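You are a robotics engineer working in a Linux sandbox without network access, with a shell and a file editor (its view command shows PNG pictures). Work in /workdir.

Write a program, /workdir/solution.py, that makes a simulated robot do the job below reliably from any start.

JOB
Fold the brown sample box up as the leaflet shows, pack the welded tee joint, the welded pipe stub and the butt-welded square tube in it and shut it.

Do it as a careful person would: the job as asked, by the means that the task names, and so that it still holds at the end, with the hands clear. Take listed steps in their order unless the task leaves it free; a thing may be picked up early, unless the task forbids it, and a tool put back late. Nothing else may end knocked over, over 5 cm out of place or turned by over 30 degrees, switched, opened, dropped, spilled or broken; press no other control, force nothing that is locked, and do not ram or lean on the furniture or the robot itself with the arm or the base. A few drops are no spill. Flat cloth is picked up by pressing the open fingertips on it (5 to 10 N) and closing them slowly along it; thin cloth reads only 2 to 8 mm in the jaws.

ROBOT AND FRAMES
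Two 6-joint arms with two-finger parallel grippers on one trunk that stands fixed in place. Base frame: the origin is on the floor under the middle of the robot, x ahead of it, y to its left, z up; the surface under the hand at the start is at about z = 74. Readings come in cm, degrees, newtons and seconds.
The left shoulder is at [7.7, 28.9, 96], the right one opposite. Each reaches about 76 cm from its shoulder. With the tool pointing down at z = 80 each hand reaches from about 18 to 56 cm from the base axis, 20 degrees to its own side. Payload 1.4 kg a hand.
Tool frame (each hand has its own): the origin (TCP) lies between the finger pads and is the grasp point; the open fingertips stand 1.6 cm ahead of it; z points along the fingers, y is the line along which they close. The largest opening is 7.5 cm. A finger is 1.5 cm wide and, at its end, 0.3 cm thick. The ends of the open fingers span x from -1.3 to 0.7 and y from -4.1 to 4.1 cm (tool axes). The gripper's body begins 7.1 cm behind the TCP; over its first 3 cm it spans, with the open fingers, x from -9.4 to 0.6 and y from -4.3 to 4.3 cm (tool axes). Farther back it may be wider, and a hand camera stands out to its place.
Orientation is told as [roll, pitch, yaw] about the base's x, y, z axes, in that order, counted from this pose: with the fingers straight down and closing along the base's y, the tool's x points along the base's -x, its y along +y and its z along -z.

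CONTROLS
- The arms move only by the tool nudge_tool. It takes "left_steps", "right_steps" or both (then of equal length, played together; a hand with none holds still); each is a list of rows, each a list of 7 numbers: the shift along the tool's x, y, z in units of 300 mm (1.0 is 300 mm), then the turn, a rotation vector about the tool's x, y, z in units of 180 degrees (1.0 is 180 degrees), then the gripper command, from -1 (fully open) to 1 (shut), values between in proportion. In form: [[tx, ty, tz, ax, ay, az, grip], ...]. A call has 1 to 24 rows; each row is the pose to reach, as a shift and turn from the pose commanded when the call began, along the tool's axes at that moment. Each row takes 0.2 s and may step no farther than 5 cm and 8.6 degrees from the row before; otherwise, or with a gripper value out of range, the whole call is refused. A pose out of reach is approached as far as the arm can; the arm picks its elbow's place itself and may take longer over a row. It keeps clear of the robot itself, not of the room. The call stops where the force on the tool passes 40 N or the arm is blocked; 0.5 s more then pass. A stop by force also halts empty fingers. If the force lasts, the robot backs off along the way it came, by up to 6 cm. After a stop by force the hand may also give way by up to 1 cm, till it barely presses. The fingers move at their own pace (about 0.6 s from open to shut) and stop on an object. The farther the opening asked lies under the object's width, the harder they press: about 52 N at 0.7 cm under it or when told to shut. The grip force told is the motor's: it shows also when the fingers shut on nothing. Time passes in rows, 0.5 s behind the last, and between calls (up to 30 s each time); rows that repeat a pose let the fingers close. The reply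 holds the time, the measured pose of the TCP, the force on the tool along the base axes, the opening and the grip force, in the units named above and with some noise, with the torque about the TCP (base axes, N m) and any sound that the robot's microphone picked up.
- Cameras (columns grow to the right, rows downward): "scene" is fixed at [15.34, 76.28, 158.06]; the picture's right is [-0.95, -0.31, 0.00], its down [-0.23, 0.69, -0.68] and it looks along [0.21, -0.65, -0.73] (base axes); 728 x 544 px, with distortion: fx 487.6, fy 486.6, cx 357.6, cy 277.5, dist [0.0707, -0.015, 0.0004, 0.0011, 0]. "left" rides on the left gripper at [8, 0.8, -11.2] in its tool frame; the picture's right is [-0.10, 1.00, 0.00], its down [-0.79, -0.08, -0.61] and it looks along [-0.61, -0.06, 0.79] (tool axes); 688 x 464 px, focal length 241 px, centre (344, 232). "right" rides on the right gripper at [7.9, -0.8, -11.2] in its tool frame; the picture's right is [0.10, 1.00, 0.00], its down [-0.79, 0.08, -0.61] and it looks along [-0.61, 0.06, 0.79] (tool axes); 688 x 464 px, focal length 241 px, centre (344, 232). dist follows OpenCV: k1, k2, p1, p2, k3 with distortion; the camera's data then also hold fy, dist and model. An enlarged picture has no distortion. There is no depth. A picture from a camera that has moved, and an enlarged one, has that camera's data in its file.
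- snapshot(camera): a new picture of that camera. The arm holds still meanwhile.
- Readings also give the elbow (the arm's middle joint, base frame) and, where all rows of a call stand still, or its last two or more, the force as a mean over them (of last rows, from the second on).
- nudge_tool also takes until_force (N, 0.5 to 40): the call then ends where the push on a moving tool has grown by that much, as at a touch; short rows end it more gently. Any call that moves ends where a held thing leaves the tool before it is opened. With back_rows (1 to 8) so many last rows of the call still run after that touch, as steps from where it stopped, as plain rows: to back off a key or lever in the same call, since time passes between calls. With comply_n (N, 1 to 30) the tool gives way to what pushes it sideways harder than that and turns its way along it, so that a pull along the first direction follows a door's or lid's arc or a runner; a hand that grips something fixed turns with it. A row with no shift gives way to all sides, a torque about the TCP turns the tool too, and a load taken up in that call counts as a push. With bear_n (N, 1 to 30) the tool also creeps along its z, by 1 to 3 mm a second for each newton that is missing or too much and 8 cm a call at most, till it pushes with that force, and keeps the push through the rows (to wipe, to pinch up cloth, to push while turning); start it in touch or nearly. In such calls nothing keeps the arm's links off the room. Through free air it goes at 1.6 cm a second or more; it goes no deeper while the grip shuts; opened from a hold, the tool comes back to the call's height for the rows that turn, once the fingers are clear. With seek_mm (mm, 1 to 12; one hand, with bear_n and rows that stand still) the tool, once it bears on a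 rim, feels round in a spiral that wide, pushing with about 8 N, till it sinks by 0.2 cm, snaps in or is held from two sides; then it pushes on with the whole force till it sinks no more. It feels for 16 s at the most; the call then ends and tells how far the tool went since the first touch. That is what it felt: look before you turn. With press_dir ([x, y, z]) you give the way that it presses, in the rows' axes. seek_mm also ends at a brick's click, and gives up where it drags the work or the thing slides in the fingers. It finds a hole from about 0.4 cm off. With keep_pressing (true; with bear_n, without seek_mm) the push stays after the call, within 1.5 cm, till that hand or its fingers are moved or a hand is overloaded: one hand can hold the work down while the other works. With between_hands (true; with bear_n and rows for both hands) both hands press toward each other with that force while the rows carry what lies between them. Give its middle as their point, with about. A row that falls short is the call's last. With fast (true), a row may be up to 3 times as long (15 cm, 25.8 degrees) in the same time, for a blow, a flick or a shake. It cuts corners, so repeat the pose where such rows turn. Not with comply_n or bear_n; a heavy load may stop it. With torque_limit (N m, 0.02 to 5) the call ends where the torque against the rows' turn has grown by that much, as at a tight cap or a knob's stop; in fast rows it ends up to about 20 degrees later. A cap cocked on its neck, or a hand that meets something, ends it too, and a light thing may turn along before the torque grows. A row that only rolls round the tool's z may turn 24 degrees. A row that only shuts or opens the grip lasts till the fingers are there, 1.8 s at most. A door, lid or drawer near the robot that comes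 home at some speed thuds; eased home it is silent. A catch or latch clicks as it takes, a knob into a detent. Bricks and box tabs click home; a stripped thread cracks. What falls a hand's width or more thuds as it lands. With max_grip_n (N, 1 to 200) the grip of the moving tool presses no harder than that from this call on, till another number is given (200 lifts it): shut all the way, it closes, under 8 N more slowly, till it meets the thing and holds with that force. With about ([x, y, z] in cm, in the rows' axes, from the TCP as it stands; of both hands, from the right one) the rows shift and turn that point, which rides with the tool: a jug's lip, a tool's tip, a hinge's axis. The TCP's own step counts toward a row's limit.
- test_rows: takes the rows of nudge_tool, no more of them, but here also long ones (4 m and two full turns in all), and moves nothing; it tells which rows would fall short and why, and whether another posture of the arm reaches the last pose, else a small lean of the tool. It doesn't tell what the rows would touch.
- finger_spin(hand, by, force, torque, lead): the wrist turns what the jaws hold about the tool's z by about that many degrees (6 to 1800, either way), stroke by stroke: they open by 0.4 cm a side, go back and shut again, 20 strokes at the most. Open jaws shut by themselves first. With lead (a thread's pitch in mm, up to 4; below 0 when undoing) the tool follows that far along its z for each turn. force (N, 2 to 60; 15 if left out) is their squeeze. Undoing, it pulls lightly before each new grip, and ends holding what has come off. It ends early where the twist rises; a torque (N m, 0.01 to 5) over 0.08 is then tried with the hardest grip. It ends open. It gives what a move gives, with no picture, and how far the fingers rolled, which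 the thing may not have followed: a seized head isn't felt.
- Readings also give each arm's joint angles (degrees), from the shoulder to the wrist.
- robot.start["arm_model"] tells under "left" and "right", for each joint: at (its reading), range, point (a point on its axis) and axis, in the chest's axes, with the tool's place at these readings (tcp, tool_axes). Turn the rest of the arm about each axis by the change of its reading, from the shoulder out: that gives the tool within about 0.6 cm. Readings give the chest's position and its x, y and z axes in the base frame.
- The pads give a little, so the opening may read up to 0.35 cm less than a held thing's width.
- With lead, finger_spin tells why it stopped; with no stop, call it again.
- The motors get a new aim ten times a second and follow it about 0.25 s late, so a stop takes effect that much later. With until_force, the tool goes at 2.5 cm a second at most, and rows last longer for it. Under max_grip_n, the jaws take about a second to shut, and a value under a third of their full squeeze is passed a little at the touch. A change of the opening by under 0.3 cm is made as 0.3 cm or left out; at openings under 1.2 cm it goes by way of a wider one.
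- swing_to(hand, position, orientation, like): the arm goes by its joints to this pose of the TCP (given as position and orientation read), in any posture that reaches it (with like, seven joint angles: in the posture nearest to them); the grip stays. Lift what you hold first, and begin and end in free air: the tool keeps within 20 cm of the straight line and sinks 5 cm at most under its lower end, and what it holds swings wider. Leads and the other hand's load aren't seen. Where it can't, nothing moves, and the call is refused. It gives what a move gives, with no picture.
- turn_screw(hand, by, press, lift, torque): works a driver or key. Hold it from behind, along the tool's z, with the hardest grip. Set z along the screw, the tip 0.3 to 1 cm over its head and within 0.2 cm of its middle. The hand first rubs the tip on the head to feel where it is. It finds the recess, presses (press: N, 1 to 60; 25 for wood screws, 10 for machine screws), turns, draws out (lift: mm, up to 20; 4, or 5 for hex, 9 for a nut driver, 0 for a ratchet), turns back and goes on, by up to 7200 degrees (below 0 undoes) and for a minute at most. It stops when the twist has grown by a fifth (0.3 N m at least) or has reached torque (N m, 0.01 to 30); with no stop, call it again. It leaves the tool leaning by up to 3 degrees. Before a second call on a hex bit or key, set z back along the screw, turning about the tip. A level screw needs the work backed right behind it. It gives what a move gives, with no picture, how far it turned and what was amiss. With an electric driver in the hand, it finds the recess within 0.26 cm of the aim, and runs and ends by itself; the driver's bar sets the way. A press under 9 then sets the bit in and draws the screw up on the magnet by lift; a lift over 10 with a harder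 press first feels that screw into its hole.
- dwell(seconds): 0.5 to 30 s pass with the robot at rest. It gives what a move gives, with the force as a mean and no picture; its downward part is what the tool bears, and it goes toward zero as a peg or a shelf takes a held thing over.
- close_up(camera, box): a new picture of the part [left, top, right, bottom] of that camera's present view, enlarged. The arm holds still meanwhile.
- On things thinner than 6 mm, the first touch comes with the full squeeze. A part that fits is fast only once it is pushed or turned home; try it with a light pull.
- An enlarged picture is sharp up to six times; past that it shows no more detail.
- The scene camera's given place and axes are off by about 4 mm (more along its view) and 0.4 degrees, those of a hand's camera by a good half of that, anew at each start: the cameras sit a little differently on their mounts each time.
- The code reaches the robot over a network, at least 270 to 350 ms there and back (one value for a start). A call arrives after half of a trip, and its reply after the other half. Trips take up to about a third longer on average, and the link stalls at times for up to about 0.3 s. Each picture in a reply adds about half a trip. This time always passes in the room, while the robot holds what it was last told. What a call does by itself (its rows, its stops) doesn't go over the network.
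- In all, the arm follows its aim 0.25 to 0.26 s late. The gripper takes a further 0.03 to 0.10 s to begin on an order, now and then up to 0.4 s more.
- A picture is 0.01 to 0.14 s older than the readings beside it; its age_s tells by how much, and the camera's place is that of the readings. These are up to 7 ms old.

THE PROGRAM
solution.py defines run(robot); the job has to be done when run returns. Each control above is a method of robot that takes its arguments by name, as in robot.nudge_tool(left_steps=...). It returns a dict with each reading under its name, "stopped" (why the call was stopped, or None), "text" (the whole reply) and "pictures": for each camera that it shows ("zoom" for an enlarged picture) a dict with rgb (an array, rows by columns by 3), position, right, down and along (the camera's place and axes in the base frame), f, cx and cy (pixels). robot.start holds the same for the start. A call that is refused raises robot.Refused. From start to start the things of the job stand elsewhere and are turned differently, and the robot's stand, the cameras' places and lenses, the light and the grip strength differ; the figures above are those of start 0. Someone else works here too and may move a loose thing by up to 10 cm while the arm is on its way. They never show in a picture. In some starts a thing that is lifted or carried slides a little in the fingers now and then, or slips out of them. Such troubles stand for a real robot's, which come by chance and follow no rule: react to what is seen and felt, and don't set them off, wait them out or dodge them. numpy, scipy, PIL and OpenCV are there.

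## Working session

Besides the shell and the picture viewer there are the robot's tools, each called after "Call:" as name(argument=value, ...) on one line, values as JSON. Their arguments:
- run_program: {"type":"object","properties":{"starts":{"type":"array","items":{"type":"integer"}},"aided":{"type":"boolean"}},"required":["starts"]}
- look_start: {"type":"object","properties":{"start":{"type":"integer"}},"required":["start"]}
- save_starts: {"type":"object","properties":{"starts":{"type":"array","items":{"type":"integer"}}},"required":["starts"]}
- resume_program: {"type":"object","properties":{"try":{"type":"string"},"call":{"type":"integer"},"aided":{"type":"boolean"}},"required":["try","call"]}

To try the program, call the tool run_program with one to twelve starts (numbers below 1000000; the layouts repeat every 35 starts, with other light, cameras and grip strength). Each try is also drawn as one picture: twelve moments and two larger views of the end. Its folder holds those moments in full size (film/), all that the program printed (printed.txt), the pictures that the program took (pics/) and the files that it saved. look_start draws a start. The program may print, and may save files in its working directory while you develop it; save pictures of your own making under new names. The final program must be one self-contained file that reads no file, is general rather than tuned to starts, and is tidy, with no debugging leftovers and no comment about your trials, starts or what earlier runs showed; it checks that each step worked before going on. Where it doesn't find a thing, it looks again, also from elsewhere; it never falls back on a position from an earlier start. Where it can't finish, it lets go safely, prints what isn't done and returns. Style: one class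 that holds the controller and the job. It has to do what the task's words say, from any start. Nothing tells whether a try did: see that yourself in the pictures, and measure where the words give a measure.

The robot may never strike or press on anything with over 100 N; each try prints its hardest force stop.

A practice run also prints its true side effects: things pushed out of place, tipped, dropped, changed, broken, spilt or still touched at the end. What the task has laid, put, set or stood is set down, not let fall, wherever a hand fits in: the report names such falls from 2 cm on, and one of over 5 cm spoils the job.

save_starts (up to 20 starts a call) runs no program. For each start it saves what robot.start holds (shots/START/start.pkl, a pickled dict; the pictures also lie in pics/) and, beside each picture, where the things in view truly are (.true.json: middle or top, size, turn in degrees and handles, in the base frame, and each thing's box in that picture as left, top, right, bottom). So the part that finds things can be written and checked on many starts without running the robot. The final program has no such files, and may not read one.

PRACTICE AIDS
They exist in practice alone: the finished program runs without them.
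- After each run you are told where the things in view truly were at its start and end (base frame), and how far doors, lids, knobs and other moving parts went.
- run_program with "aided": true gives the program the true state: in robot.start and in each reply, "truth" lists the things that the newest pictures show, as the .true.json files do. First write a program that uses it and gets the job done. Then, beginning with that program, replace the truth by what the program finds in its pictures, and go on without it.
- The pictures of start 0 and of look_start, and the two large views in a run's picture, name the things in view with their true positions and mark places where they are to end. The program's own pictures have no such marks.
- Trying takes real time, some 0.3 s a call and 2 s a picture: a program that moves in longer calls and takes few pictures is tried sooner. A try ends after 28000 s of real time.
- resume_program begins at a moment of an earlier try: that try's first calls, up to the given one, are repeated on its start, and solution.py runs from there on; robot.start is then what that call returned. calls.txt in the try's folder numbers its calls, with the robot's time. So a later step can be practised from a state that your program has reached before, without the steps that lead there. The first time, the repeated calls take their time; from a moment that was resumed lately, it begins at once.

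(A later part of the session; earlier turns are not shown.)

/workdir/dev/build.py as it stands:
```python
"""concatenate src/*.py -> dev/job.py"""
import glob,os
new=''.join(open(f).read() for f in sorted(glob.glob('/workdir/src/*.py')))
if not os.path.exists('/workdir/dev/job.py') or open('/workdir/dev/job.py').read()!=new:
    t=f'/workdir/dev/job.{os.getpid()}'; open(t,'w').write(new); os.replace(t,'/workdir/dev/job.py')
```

Call:
run_program(starts=[17,32], aided=true)

```text
start 17: the program ran to its end; ended at 30 s after 10 calls; force stops 0; side effects: none; picture: runs/100_start17/film.png
truly, at the start (base frame, cm): brown sample box middle [38.9, 22.6, 74.1], turned 23.0 degrees; welded tee joint middle [23.5, -1.2, 75.3], turned -41.0 degrees; brown sample box inside top [38.8, 22.7, 74.3], turned 23.0 degrees; welded pipe stub middle [43.9, -21.0, 75.3], turned -164.0 degrees; butt-welded square tube middle [42.2, -5.5, 75.2], turned -73.0 degrees; brown sample box left side middle [27.0, 17.6, 74.1], turned to 0.0 degrees (shut 90.0, open 0.0); brown sample box front wall middle [43.2, 12.1, 74.1], turned to -0.0 degrees (shut 90.0, open 0.0); brown sample box left front ear middle [31.4, 7.2, 74.1], turned to -0.0 degrees (shut 90.0, open 0.0); brown sample box wall top middle [44.4, 9.4, 74.1], turned to -0.0 degrees (shut 90.0, open 0.0); brown sample box back wall middle [34.5, 33.0, 74.1], turned to -0.0 degrees (shut 90.0, open 0.0); brown sample box left back ear middle [22.7, 28.0, 74.1], turned to 0.0 degrees (shut 90.0, open 0.0); brown sample box inner wall middle [45.5, 6.6, 74.1], turned to -0.0 degrees (shut 90.0, open 0.0); brown sample box right side middle [50.7, 27.5, 74.1], turned to 0.0 degrees (shut 90.0, open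 0.0); brown sample box right front ear middle [55.0, 17.1, 74.1], turned to -0.0 degrees (shut 90.0, open 0.0); brown sample box right back ear middle [46.3, 37.9, 74.1], turned to 0.0 degrees (shut 90.0, open 0.0); brown sample box lid middle [30.3, 43.0, 74.1], turned to 0.0 degrees (shut 90.0, open 0.0)
truly, at the end (base frame, cm): brown sample box middle [38.9, 22.6, 74.1], turned 23.0 degrees; welded tee joint middle [23.5, -1.2, 75.3], turned -41.0 degrees; brown sample box inside top [38.8, 22.7, 74.3], turned 23.0 degrees; welded pipe stub middle [43.9, -21.0, 75.3], turned -164.0 degrees; butt-welded square tube middle [42.2, -5.5, 75.2], turned -73.0 degrees; brown sample box left lid wing middle [19.3, 38.7, 74.1], turned to 0.0 degrees (shut 90.0, open 0.0); brown sample box lid flap middle [26.3, 52.5, 74.1], turned to 0.0 degrees (shut 90.0, open 0.0)
truly, parts that move: brown sample box left side turns from 90 (shut) to 0 (open) degrees: 0 at the start, 0 to 0 on the way, 0 at the end; brown sample box front wall turns from 90 (shut) to 0 (open) degrees: -0 at the start, -0 to -0 on the way, -0 at the end; brown sample box left front ear turns from 90 (shut) to 0 (open) degrees: -0 at the start, -0 to -0 on the way, -0 at the end; brown sample box wall top turns from 90 (shut) to 0 (open) degrees: -0 at the start, -0 to -0 on the way, -0 at the end; brown sample box back wall turns from 90 (shut) to 0 (open) degrees: -0 at the start, -0 to -0 on the way, -0 at the end; brown sample box left back ear turns from 90 (shut) to 0 (open) degrees: 0 at the start, 0 to 0 on the way, 0 at the end; brown sample box inner wall turns from 90 (shut) to 0 (open) degrees: -0 at the start, -0 to -0 on the way, -0 at the end; brown sample box right side turns from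 90 (shut) to 0 (open) degrees: 0 at the start, 0 to 0 on the way, 0 at the end
15.0 -40.0 [-3.47, 47.89, 106.91] [-118.0, -19.9, 0.0, 99.9, 79.8, 89.9, 0.0]
[-3.51, 47.88, 106.97] 29.3

start 32: the program ran to its end; ended at 31 s after 10 calls; force stops 0; side effects: none; picture: runs/100_start32/film.png
truly, at the start (base frame, cm): brown sample box middle [47.2, 19.4, 74.1], turned -173.0 degrees; welded tee joint middle [50.0, -26.0, 75.3], turned 45.0 degrees; brown sample box inside top [47.2, 19.2, 74.3], turned -173.0 degrees; welded pipe stub middle [31.3, -13.0, 75.3], turned 53.0 degrees; butt-welded square tube middle [62.9, -25.3, 75.2], turned 83.0 degrees; brown sample box right back ear middle [35.8, 6.7, 74.1], turned to 0.0 degrees (shut 90.0, open 0.0); brown sample box right side middle [34.4, 17.9, 74.1], turned to 0.0 degrees (shut 90.0, open 0.0); brown sample box back wall middle [48.5, 8.2, 74.1], turned to -0.0 degrees (shut 90.0, open 0.0); brown sample box right front ear middle [33.1, 29.0, 74.1], turned to -0.0 degrees (shut 90.0, open 0.0); brown sample box right lid wing middle [38.2, -4.3, 74.1], turned to 0.0 degrees (shut 90.0, open 0.0); brown sample box lid middle [49.8, -2.6, 74.1], turned to 0.0 degrees (shut 90.0, open 0.0); brown sample box front wall middle [45.8, 30.7, 74.1], turned to -0.0 degrees (shut 90.0, open 0.0); brown sample box wall top middle [45.5, 33.6, 74.1], turned to -0.0 degrees (shut 90.0, open 0.0); brown sample box inner wall middle [45.1, 36.5, 74.1], turned to -0.0 degrees (shut 90.0, open 0.0); brown sample box lid flap middle [51.1, -12.8, 74.1], turned to 0.0 degrees (shut 90.0, open 0.0); brown sample box left back ear middle [61.2, 9.8, 74.1], turned to 0.0 degrees (shut 90.0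, open 0.0)
truly, at the end (base frame, cm): brown sample box middle [47.2, 19.4, 74.1], turned -173.0 degrees; welded tee joint middle [50.0, -26.0, 75.3], turned 45.0 degrees; brown sample box inside top [47.2, 19.2, 74.3], turned -173.0 degrees; welded pipe stub middle [31.3, -13.0, 75.3], turned 53.0 degrees; butt-welded square tube middle [62.9, -25.3, 75.2], turned 83.0 degrees; brown sample box right lid wing middle [38.2, -4.3, 74.1], turned to 0.0 degrees (shut 90.0, open 0.0); brown sample box lid flap middle [51.1, -12.8, 74.1], turned to 0.0 degrees (shut 90.0, open 0.0)
truly, parts that move: brown sample box right back ear turns from 90 (shut) to 0 (open) degrees: 0 at the start, 0 to 0 on the way, 0 at the end; brown sample box right side turns from 90 (shut) to 0 (open) degrees: 0 at the start, 0 to 0 on the way, 0 at the end; brown sample box back wall turns from 90 (shut) to 0 (open) degrees: -0 at the start, -0 to -0 on the way, -0 at the end; brown sample box right front ear turns from 90 (shut) to 0 (open) degrees: -0 at the start, -0 to -0 on the way, -0 at the end; brown sample box right lid wing turns from 90 (shut) to 0 (open) degrees: 0 at the start, 0 to 0 on the way, 0 at the end; brown sample box lid turns from 90 (shut) to 0 (open) degrees: 0 at the start, 0 to 0 on the way, 0 at the end; brown sample box front wall turns from 90 (shut) to 0 (open) degrees: -0 at the start, -0 to -0 on the way, -0 at the end; brown sample box wall top turns from 90 (shut) to 0 (open) degrees: -0 at the start, -0 to -0 on the way, -0 at the end
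25.0 -44.0 [-3.5, 47.75, 106.77] [-118.4, -20.0, 0.0, 100.2, 79.9, 89.7, -0.2]
[-3.79, 47.93, 106.99] 30.3
```

```bash
cd /workdir; ls; ls src dev; wc -l src/*.py; cat dev/whole.py; python3 dev/build.py; python3 dev/strip.py
```

```text
dev
final.py
pics
runs
shots
solution.py
src
src_old13
src_old14
src_old9
start0
summ.py
dev:
__pycache__
balls.py
build.py
cam.py
dry.py
dryall.py
endlook.py
geom.py
gview.py
harness.py
job.py
kin.py
lib.py
mont.py
ov.py
parts_all.py
parts_dbg.py
parts_dbg2.py
parts_test.py
poses.pkl
prim.py
replay.py
see.py
strip.py
timing.py
top.py
whole.py

src:
a_head.py
b_arm.py
c_see.py
d_find.py
d_room.py
e_fold.py
f_plan.py
g_steps.py
h_lid.py
i_pack.py
j_job.py
   199 src/a_head.py
   257 src/b_arm.py
   322 src/c_see.py
   149 src/d_find.py
   103 src/d_room.py
   179 src/e_fold.py
   136 src/f_plan.py
   218 src/g_steps.py
   145 src/h_lid.py
   164 src/i_pack.py
   104 src/j_job.py
  1976 total
import sys; sys.path.insert(0,'/workdir/dev')
from harness import *
import harness; harness.FIX=False
def run(robot):
    Dev(robot).go()
lines 1960 over 120: [1242, 1307, 1393, 1507, 1751, 1928, 1941]
```

```bash
cd /workdir; cat src/a_head.py src/b_arm.py
```

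```text
"""Fold a flat mailer box, pack three welded samples in it and shut it.

Lengths are in cm, angles in degrees, forces in N. The box's own axes are u
(from its left side to its right side) and v (from its front towards the lid).
"""
from collections import Counter
from itertools import product
from types import SimpleNamespace

import cv2
import numpy as np
from scipy.ndimage import distance_transform_edt, gaussian_filter, map_coordinates, maximum_filter
from scipy.spatial.transform import Rotation

HANDS = ('left', 'right')
OTHER = {'left': 'right', 'right': 'left'}
SIGN = {'left': 1, 'right': -1}
X, Y, Z = np.eye(3)
DOWN = np.diag([-1., 1., -1.])            # tool axes at roll, pitch and yaw 0
TIP = np.array([0, 0, 1.6])               # fingertips in the tool frame
PAD = np.array([-.3, 0, 1.6])             # middle of their ends
OPEN = 7.5
ATTEMPTS = 7                              # at one task, without getting on
TABLE, CARD = 74., .3
PLAN_CORNER, PLAN_SIZE = (5, -55), (80, 130)               # the part of the bench that is mapped

UPPER_ARM, FOREARM = 26.4, np.hypot(24.5, 6)
JOINT_RANGE = np.array([[-148, 173], [-88, 118], [2, 175], [-88, 88], [2, 178], [-118, 118.]])
PARKED = {'left': (-118, -20, 100, 80, 90, 0), 'right': (0, -20, 100, 80, 90, 0)}
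HULL = np.array([[-.3, 3, 1, 1], [-.3, -3, 1, 1], [0, 3.2, -8.4, 1.4], [0, -3.2, -8.4, 1.4],
                 [-8.3, 3.2, -8, 1.6], [-8.3, -3.2, -8, 1.6], [8.6, 0, -12, 2.4],
                 [-4.4, 0, -16.6, 4.5]])                   # balls (x, y, z, radius) round a hand
JOINT_STIFFNESS = np.array([80, 80, 80, 10, 10, 10.])      # N m per radian


def vec(*values):
    return np.array(values, float)


def unit(v):
    return np.asarray(v, float) / np.linalg.norm(v)


def cos(angle):
    return np.cos(np.radians(angle))


def sin(angle):
    return np.sin(np.radians(angle))


def tan(angle):
    return np.tan(np.radians(angle))


def atan2(y, x):
    return np.degrees(np.arctan2(y, x))


def wrap(angle, period=360):
    return (angle + period / 2) % period - period / 2


def rot(axis, angle=1.):
    """Rotation by the vector axis * angle."""
    return cv2.Rodrigues(np.radians(np.asarray(axis, float) * angle))[0]


def rotvec(R):
    return Rotation.from_matrix(R).as_rotvec(degrees=True)


def tool_axes(z, x):
    """Tool orientation with the fingers along z and the camera towards x."""
    z = unit(z)
    x = unit(x - (x @ z) * z)
    return np.stack([x, np.cross(z, x), z], 1)


def steps(a, b, size):
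    """Evenly spaced values after a, up to and with b."""
    return np.linspace(a, b, int(abs(b - a) / size) + 2)[1:]


def through(*corners, size=8):
    """Tuples that lead from corner to corner, with no value changing by more than `size`."""
    corners = np.array(corners, float)
    return [a + (b - a) * t for a, b in zip(corners, corners[1:])
            for t in steps(0, 1, size / max(size, abs(b - a).max()))]


def blank_panels():
    """The die cut: name -> (parent, point on the crease, outward direction, outline)."""
    def both(half):
        return half + [(-u, v) for u, v in half[::-1]]

    def flip(outline, su, sv=1):
        return [(su * u, sv * v) for u, v in outline]

    side = [(10.15, -8.45), (15.45, -8.45), (15.45, 8.45), (10.15, 8.45)]
    ear = [(10.5, 8.32), (15.3, 8.32), (15.3, 12.3), (14.35, 14.3), (10.5, 14.3)]
    wing = [(9.7, 14.5), (10.7, 14.8), (11.55, 15.4), (12.4, 16.3), (13.25, 17.6),
            (14.2, 19.6), (14.2, 27.9), (9.7, 29.55)]
    panels = {
        'base': (None, (0, 0), (0, 0), both([(10.15, -8.65), (10.15, 8.65)])),
        'front wall': ('base', (0, -8.65), (0, -1), both([(10.2, -14.), (10.2, -8.65)])),
        'wall top': ('front wall', (0, -13.96), (0, -1), both([(9.85, -14.64), (9.85, -13.96)])),
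        'inner wall': ('wall top', (0, -14.64), (0, -1), both([(9.6, -19.8), (9.85, -14.64)])),
        'back wall': ('base', (0, 8.65), (0, 1), both([(10.2, 8.65), (10.2, 14.)])),
        'lid': ('back wall', (0, 13.96), (0, 1), both([(9.7, 13.96), (9.7, 30.28)])),
        'lid flap': ('lid', (0, 30.28), (0, 1), both([(9.15, 30.28), (8.1, 34.8)]))}
    for name, su in (('left', -1), ('right', 1)):
        panels[f'{name} side'] = ('base', (su * 10.15, 0), (su, 0), flip(side, su))
        for end, sv in (('front', -1), ('back', 1)):
            panels[f'{name} {end} ear'] = (f'{name} side', (su * 12.9, sv * 8.32), (0, sv),
                                           flip(ear, su, sv))
        panels[f'{name} lid wing'] = ('lid', (su * 9.7, 23.7), (su, 0), flip(wing, su))
    return panels


def prism(outline, height):
    return np.array([(x, y, z) for x, y in outline for z in (0, height)])


def slab(length, width, height):
    return prism(product((-length / 2, length / 2), (-width / 2, width / 2)), height)


# Convex covers of a gripper's body, and of a finger (y counts from its pad).
PALM = prism(product((-9.4, .9), (-4.6, 4.6)), -3.2) - 5.9 * Z
FINGER = np.array([(x, y, z) for z, xs, ys in ((1.7, (-1.2, .7), (-.1, .5)), (-5.7, (-8, .9), (-.1, 2.9)),
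                                               (-7.5, (-8, .9), (-.1, 2.9))) for x in xs for y in ys])
# The samples as convex pieces, lying along x.
SAMPLES = {'tee joint': [slab(7, 4.4, .5), slab(7, .5, 2.7)],
           'pipe stub': [slab(4.6, 4.6, .5), prism([(1.5 * cos(a), 1.5 * sin(a)) for a in range(0, 360, 30)], 2.7)],
           'square tube': [slab(8, 2.5, 2.5)]}
OPENINGS = {'tee joint': 4, 'pipe stub': 5.6, 'square tube': 5.1}     # of the jaws that go round them
LANES = {'tee joint': -5.7, 'pipe stub': 0, 'square tube': 5.7}        # where they lie in the box (u)
PANELS = blank_panels()
NAMES = list(PANELS)
PARENTS = np.array([NAMES.index(PANELS[name][0] or name) for name in NAMES])
# Flaps that are taken by their edge: their length, and where along the crease that can be done.
FLAPS = {'left side': (5.3, (-5, 0, 5)), 'right side': (5.3, (-5, 0, 5)),
         'left lid wing': (4.5, (-1.5, 1.5)), 'right lid wing': (4.5, (-1.5, 1.5)),
         'lid flap': (4.52, (-3, 0, 3)), 'wall top': (5.84, (3.3,))}

# The way of the finger that rolls the front in: its tip's distance inside the front crease and
# height over it, the tool's angle, the opening, and the push inward and down.
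ROLL = [(0, 9.3, 72, 4.5, 2.5, 0), (1.3, 9.2, 72, 5, 3, 1), (2.5, 8.6, 72, 5, 3, 3), (3.2, 7.8, 72, 5.2, 3, 4),
        (3.4, 6.8, 72, 5.2, 1, 6), (3.4, 5.8, 74, 5, 0, 7), (3.3, 4.8, 78, 4.6, 0, 8), (3.1, 3.6, 84, 4, 0, 8),
        (3, 2.4, 90, 3.6, 0, 8), (2.9, 1.3, 92, 3.5, 0, 6)]

# Corners (see lid_path) of the ways that pinch the lid's flap in, lower the lid with it, and press the lid down.
PINCH = [(90, 22, 2.5, 0, 75, OPEN, 3, 1), (90, 22, 2.5, 0, 50, OPEN, 3, 1), (90, 22, 4.5, 0, 49, 7.1, 3, 2),
         (90, 22, 4.5, 0, 53, 6.5, 3, 3), (90, 22, 4.5, 0, 58, 5.9, 3, 4), (90, 22, 4.5, 0, 63, 5.1, 3, 5),
         (90, 22, 4.5, 0, 68, 3.9, 3, 5)]
LOWER = [(90, 45, 4.5, 0, 90, 3.9, 2.5, 3.5), (90, 62, 4.5, 0, 106, 3.9, 2.5, 2), (90, 79, 4.5, 0, 122, 3.9, 3, 1)]
PRESS = [(90, 82, 4, 0, 95, 4.8, 3, 0), (90, 84, 4, 0, 85, OPEN, 3, 0), (90, 90, 4, 0, 80, OPEN, 10, 0)]

# Layout of the estimated state: each arm's errors (6 joints, foot, camera mount),
# the scene camera's error, the box (x, y, yaw) and the angle of every crease.
ARM = {'left': np.arange(15), 'right': np.arange(15, 30)}
SCENE = np.arange(30, 36)
BOX = np.arange(36, 39)
CREASE = {name: 39 + i for i, name in enumerate(NAMES[1:])}
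STATES = 39 + len(CREASE)


class Trouble(Exception):
    """An attempt at a step has to be given up."""


class BoxPacker:
    """The controller and the job."""

    def __init__(self, robot):
        self.robot = robot
        self.reply = start = robot.start
        self.command = {h: self.reading(h) for h in HANDS}
        self.jaws = {h: OPEN for h in HANDS}
        self.scene = {**start['pictures']['scene'], 'name': 'scene'}
        self.mount = {}
        for h in HANDS:
            p, R = self.command[h]
            picture = start['pictures'][h]
            self.mount[h] = (R.T @ (picture['position'] - p), R.T @ self.camera_axes(picture))
        self.state = np.zeros(STATES)
        spread = np.full(STATES, .2)
        for h in HANDS:
            spread[ARM[h]] = [.7, .7, .7, 4, 2.5, 2.5, 1.8, .8, .8, .2, .2, .2, .25, .25, .25]
        spread[SCENE] = [.4, .4, .4, .35, .35, .35]
        self.covariance = np.diag(spread ** 2)
        self.bench_edge, self.bench_end, self.room = 15, -55, np.full(PLAN_SIZE, 50.)
        self.parts, self.packed, self.load = {}, {}, None
        self.task, self.tried, self.confused, self.clicks = 'find the box', Counter(), False, 0
        self.borders = [self.border(name) for name in NAMES]
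        self.edges = self.edge_samples()
        self.carried_by = np.array([[self.hangs_on(a, b) for b in CREASE] for a in NAMES])

    # ------------------------------------------------------------------ kinematics

    @staticmethod
    def joints_for(hand, p, R):
        """Joint angles for tool poses, and how much reach is to spare."""
        s = SIGN[hand]
        x, y, z = np.moveaxis(p - R @ vec(4.4, 0, 16.63) - vec(6, 30 * s, 96), -1, 0)
        azimuth = atan2(y, x)
        ahead = cos(azimuth)[..., None] * R[..., 0, :] + sin(azimuth)[..., None] * R[..., 1, :]
        aside = cos(azimuth)[..., None] * R[..., 1, :] - sin(azimuth)[..., None] * R[..., 0, :]
        pitch = atan2(ahead[..., 2], -R[..., 2, 2])
        sideways = atan2(aside[..., 2], np.hypot(ahead[..., 2], R[..., 2, 2]))
        out, up = np.hypot(x, y) - 2 - 7.4 * sin(pitch), z + 7.4 * cos(pitch)
        span = np.hypot(out, up)
        bend = np.degrees(np.arccos(np.clip(
            (span ** 2 - UPPER_ARM ** 2 - FOREARM ** 2) / (2 * UPPER_ARM * FOREARM), -1, .99)))
        shoulder = atan2(out, up) - atan2(FOREARM * sin(bend), UPPER_ARM + FOREARM * cos(bend))
        elbow = bend + atan2(6, 24.5)
        raised = cos(pitch) * R[..., 2, 0] - sin(pitch) * ahead[..., 0]
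        roll = atan2(-cos(sideways) * aside[..., 0] - sin(sideways) * raised,
                     -cos(pitch) * ahead[..., 0] - sin(pitch) * R[..., 2, 0])
        q = np.stack([-s * azimuth, shoulder, elbow, 180 - pitch - shoulder - elbow,
                      90 + s * sideways, s * roll], -1)
        return q, UPPER_ARM + FOREARM - span

    @staticmethod
    def pose_for(hand, q):
        """Tool position and axes at these joint angles, with the joints' axes and places."""
        s = SIGN[hand]
        heading = rot(Z, -s * q[0])
        foot = vec(6, 30 * s, 96)
        shoulder = foot + 2 * heading[:, 0]
        elbow = shoulder + heading @ rot(Y, q[1]) @ (UPPER_ARM * Z)
        knuckle = elbow + heading @ rot(Y, q[1] + q[2] - 90) @ vec(24.5, 0, 6)
        link = heading @ rot(Y, q[1] + q[2] + q[3] - 180)
        wrist = knuckle - 7.4 * link[:, 2]
        R = link @ rot(X, s * (q[4] - 90)) @ rot(Z, s * q[5]) @ DOWN
        axes = np.array([-s * Z, *[heading[:, 1]] * 3, s * link[:, 0], -s * R[:, 2]])
        places = np.array([foot, shoulder, elbow, knuckle, wrist, wrist])
        return wrist + 4.4 * R[:, 0] + 16.63 * R[:, 2], R, axes, places

    def reading(self, hand):
        angles = self.reply[f'{hand}_orientation']
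        return (np.array(self.reply[f'{hand}_position']),
                Rotation.from_euler('xyz', angles, degrees=True).as_matrix() @ DOWN)

    def truly(self, hand, p, R, state=None):
        """Where the tool really is when it reads p and R."""
        errors = (self.state if state is None else state)[ARM[hand]]
        p, R, axes, places = self.pose_for(hand, self.joints_for(hand, p, R)[0] + errors[:6])
        return p + errors[6:9], R, axes, places + errors[6:9]

    def tool(self, hand):
        return self.truly(hand, *self.reading(hand))[:2]

    def point(self, hand, at=TIP):
        p, R = self.tool(hand)
        return p + R @ at

    def width(self, hand):
        return self.reply[f'{hand}_gripper_width']

    def aim(self, hand, point, R, at=TIP, push=None):
        """The command that puts the tool's point `at` on `point`, pushing with force `push`."""
        errors = self.state[ARM[hand]]
        q, spare = self.joints_for(hand, point - R @ at - errors[6:9], R)
        if spare < -2:
            raise Trouble(f'the {hand} hand cannot reach {point.round()}')
        if push is not None:
            _, _, axes, places = self.pose_for(hand, q)
            torques = np.cross(axes, (point - errors[6:9] - places) / 100) @ push
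            lead = np.degrees(torques / JOINT_STIFFNESS)
            offset = np.linalg.norm(self.pose_for(hand, q + lead)[0] - self.pose_for(hand, q)[0])
            q = q + lead * min(1, 9.2 / max(offset, 1))
        return self.in_range(hand, q - errors[:6])

    def in_range(self, hand, q):
        """The command for these joint angles, as far as the joints go."""
        return self.pose_for(hand, np.clip(q, *JOINT_RANGE.T))[:2]

    def shifted(self, hand, shift):
        """The command that comes nearest to moving the hand by `shift` from where it is."""
        p, R = self.reading(hand)
        return self.in_range(hand, self.joints_for(hand, p + shift, R)[0])

    def ease(self, hand, points, R, parts):
        """Room (degrees; a cm counts four) that the arm has with its fingertips at these poses."""
        errors = self.state[ARM[hand]]
        p = points - R @ PAD
        q, spare = self.joints_for(hand, p - errors[6:9], R)
        q = q - errors[:6]
        joints = np.minimum(q - JOINT_RANGE[:, 0], JOINT_RANGE[:, 1] - q).min(-1)
        balls = p[..., None, :] + HULL[:, :3] @ np.swapaxes(R, -1, -2)
        pressing = points[..., 2:] < TABLE + 1
        room = self.clearance(balls, parts, berth=3 * pressing) - HULL[:, 3]
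        bench = balls[..., 2:, 2] - HULL[2:, 3] - TABLE
        footing = np.where(pressing, balls[..., :2, 0] - self.bench_edge - 1.5, 9)
        return np.min([joints, 8 * spare, 4 * room.min(-1), 4 * bench.min(-1), 6 * footing.min(-1)], 0)

    @staticmethod
    def beside(part, points):
        """Distance of points from a sample, seen from above."""
        local = (points[..., :2] - part.centre) @ rot(Z, part.yaw)[:2, :2]
        return np.linalg.norm(np.maximum(abs(local) - SAMPLES[part.kind][0][-1, :2], 0), axis=-1)

    def clearance(self, points, parts=None, berth=0):
        """Distance from the robot's own platform, the wall, what stands on the bench and loose samples."""
        x, y, z = np.moveaxis(points, -1, 0)
        platform = np.hypot(np.maximum(x - 15, 0), np.maximum(abs(z - 89) - 3, 0)) - berth
        standing = map_coordinates(self.room, [x - PLAN_CORNER[0], y - PLAN_CORNER[1]], order=1, mode='nearest')
        lying = [np.maximum(self.beside(part, points) - .5, z - TABLE - 2)
                 for part in (self.parts.values() if parts is None else parts)]
        return np.min([platform, y - self.bench_end, standing + .2 * (z - TABLE), *lying], 0)

    def body(self, hand, p, R, width):
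        """Balls (x, y, z, radius) that cover the hand, then the arm."""
        balls = [(x, side * (width / 2 + (1.6 - z) * .12), z, r) for side in (-1, 1)
                 for z, xs, r in ((1., (-.3,), .5), (-.2, (-1.2, 0), .6),
                                  (-1.6, (-2.3, -1.2, -.1), .75), (-3.1, (-3.4, -1.8, -.2), .9),
                                  (-4.7, (-4.7, -2.5, -.3), 1.05),
                                  (-6.3, (-8.3, -6.3, -4.3, -2.3, -.3), 1.2)) for x in xs]
        balls += [(x, y, -8.6, 1.5) for x in (-8, -4.4, -.8) for y in (-3, 0, 3)]
        balls += [(-4.4, 0, z, 3.3) for z in (-11, -14, -17)] + [(-8.8, 0, -11, 2)]
        balls += [(x, 0, -12, .9) for x in (0, 2, 4, 6)] + [(8.6, 0, -12, 2.4)]
        balls = np.array(balls)
        p, R, axes, (_, shoulder, elbow, knuckle, wrist, _) = self.truly(hand, p, R)
        balls[:, :3] = balls[:, :3] @ R.T + p
        out = SIGN[hand] * axes[4]
        ahead = rot(axes[1], atan2(6, 24.5)) @ unit(knuckle - elbow)
        arm = [(*(wrist + 6 * out), 4.4), (*(.6 * knuckle + .4 * wrist + 4.5 * out), 4.)]
        arm += [(*(knuckle - back * ahead), 4.2) for back in (0, 6, 12, 18, 24.5)]
        arm += [(*(shoulder + (elbow - shoulder) * t), 4.5) for t in (1, .8, .55, .3)]
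        return np.vstack([balls, arm])

    @staticmethod
    def gap(a, b):
        return (np.linalg.norm(a[:, None, :3] - b[None, :, :3], axis=2)
                - a[:, None, 3] - b[None, :, 3]).min()

    # ------------------------------------------------------------------ motion

    def call(self, name, **arguments):
        reply = getattr(self.robot, name)(**arguments)
        if 'left_position' in reply:
            self.reply = reply
            self.clicks += str(reply.get('heard')).count('click')
        return reply

    def rows(self, hand, way, step, turn):
        """Cut a way of (position, axes[, opening]) commands into short rows."""
        rows = []
        (p0, R0), w0 = self.command[hand], self.jaws[hand]
        for p, R, *opening in way:
            w = opening[0] if opening else w0
            spin = rotvec(R0.T @ R)
            n = max(1, int(np.ceil(max(np.linalg.norm(p - p0) / step,
                                       np.linalg.norm(spin) / turn) - 1e-6)))
            rows += [(p0 + (p - p0) * t, R0 @ rot(spin, t), w0 + (w - w0) * t)
                     for t in np.arange(1, n + 1) / n]
            p0, R0, w0 = p, R, w
        return rows

    def move(self, ways, step=3., turn=7., hold=0, **options):
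        """Play one way for each hand named. Returns why it was stopped, or None."""
        rows = {h: self.rows(h, way, step, turn) for h, way in ways.items()}
        n = max(map(len, rows.values())) + hold
        rows = {h: r + r[-1:] * (n - len(r)) for h, r in rows.items()}
        for first in range(0, n, 24):
            arguments = dict(options)
            for h in rows:
                p0, R0 = self.command[h]
                arguments[f'{h}_steps'] = [
                    [*(R0.T @ (p - p0) / 30).tolist(), *(rotvec(R0.T @ R) / 180).tolist(),
                     float(np.clip(1 - 2 * w / OPEN, -1, 1))]
                    for p, R, w in rows[h][first:first + 24]]
            reply = self.call('nudge_tool', **arguments)
            for h in rows:
                *self.command[h], self.jaws[h] = rows[h][first:first + 24][-1]
            if self.load and self.width(self.load[0]) < .2:
                raise Trouble(f'the {self.load[1]} slipped from the fingers')
            stopped = reply['stopped'] or ('out of reach' if 'out of reach' in reply['text'] else None)
            if stopped:
                rest = {h: [self.command[h]] for h in HANDS}
                self.command = {h: self.reading(h) for h in HANDS}
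                if 'held thing left' not in stopped:
                    return stopped
                row = first + int(stopped.split('row ')[1].split()[0]) - 1
                rest.update({h: r[row:] for h, r in rows.items()})
                return self.move(rest, max(step, 3), max(turn, 7), **options)
        return None

    def set_jaws(self, hand, width, hold=3, **options):
        return self.move({hand: [(*self.command[hand], width)]}, hold=hold, **options)

    def parked(self, hand):
        return np.linalg.norm(self.command[hand][0] - self.pose_for(hand, PARKED[hand])[0]) < 3

    def park(self, hand):
        if not self.parked(hand):
            self.travel(hand, self.pose_for(hand, PARKED[hand])[:2], OPEN)

    def route(self, hand, goal, detour, floor):
        """Commands that rise, pass over the box and the samples with even joint moves, and come down."""
        tops = [self.rim()] + [SAMPLES['square tube'][0] @ rot(Z, part.yaw).T + vec(*part.centre, TABLE)
                               for part in self.parts.values()]
        tops = np.vstack(tops)

        def rise(pose):
            balls = self.body(hand, *pose, OPEN)[:-6]
            near = np.linalg.norm(balls[:, None, :2] - tops[:, :2], axis=2) < balls[:, 3:] + 5
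            below = np.maximum(np.where(near, tops[:, 2], 0).max(1) + 2.8, TABLE + floor)
            return max(0, (below + balls[:, 3] - balls[:, 2]).max() + 2 * bool(self.load))

        def joints(pose, lift):
            q = self.joints_for(hand, pose[0] + lift * Z, pose[1])[0]
            return np.clip(q, JOINT_RANGE[:, 0] + 2, JOINT_RANGE[:, 1] - 2)

        a, b = (joints(pose, rise(pose)) for pose in (self.command[hand], goal))
        span = (abs(b - a) + 3 * np.abs(detour)) * [1.4, 1, 1, 1, 1, 1]
        poses = [self.pose_for(hand, a + (b - a) * t + np.multiply(detour, sin(180 * t)))[:2]
                 for t in np.linspace(0, 1, 2 + int(span.max() / 7))]
        lifts = maximum_filter([rise(pose) for pose in poses], 3)
        return [self.pose_for(hand, joints(pose, lift))[:2] for pose, lift in zip(poses, lifts)] + [goal]

    def travel(self, hand, goal, width=None, floor=6):
        """Go to the command `goal` by the route that keeps clearest of the other arm and the room."""
        other = self.body(OTHER[hand], *self.reading(OTHER[hand]), self.width(OTHER[hand]))
        routes = []
        for out, back in ((0, 0), (0, 15), (20, 0), (20, 15), (-15, 15), (35, 25)):
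            route = self.route(hand, goal, (-out, -back, back, 0, 0, 0), floor)
            bodies = [self.body(hand, *pose, OPEN) for pose in route[1:-2]]
            gaps = [min(self.gap(b, other) - 1, (self.clearance(b[:-4, :3]) - b[:-4, 3]).min()) for b in bodies]
            routes.append((np.square(np.minimum(np.array(gaps) - 1, 0)).sum() + len(routes), route))
            if routes[-1][0] < len(routes) + 1:
                break
        first, *rest = min(routes, key=lambda route: route[0])[1]
        width = self.jaws[hand] if width is None else width
        if self.move({hand: [first] + [(*pose, width) for pose in rest]}, step=4.5, turn=8.4, hold=1):
            raise Trouble(f'the {hand} arm was stopped on its way')
        if self.astray(hand):
            self.call('dwell', seconds=.5)
        if self.astray(hand):
            self.note('resync', hand)
            self.command[hand] = self.reading(hand)
            self.move({hand: [goal]}, hold=1)

    def astray(self, hand):
        """Whether a free hand is off its command, which a stop leaves only roughly known."""
        (p, R), (meant_p, meant_R) = self.reading(hand), self.command[hand]
        return np.linalg.norm(p - meant_p) > .7 or np.linalg.norm(rotvec(R.T @ meant_R)) > 1.4

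    def settle(self, hand, goal):
        """Take out what the soft joints leave between the command and the reading."""
        p, R = self.reading(hand)
        command = self.command[hand]
        self.move({hand: [(command[0] + goal[0] - p, goal[1] @ R.T @ command[1])]}, hold=1)
```

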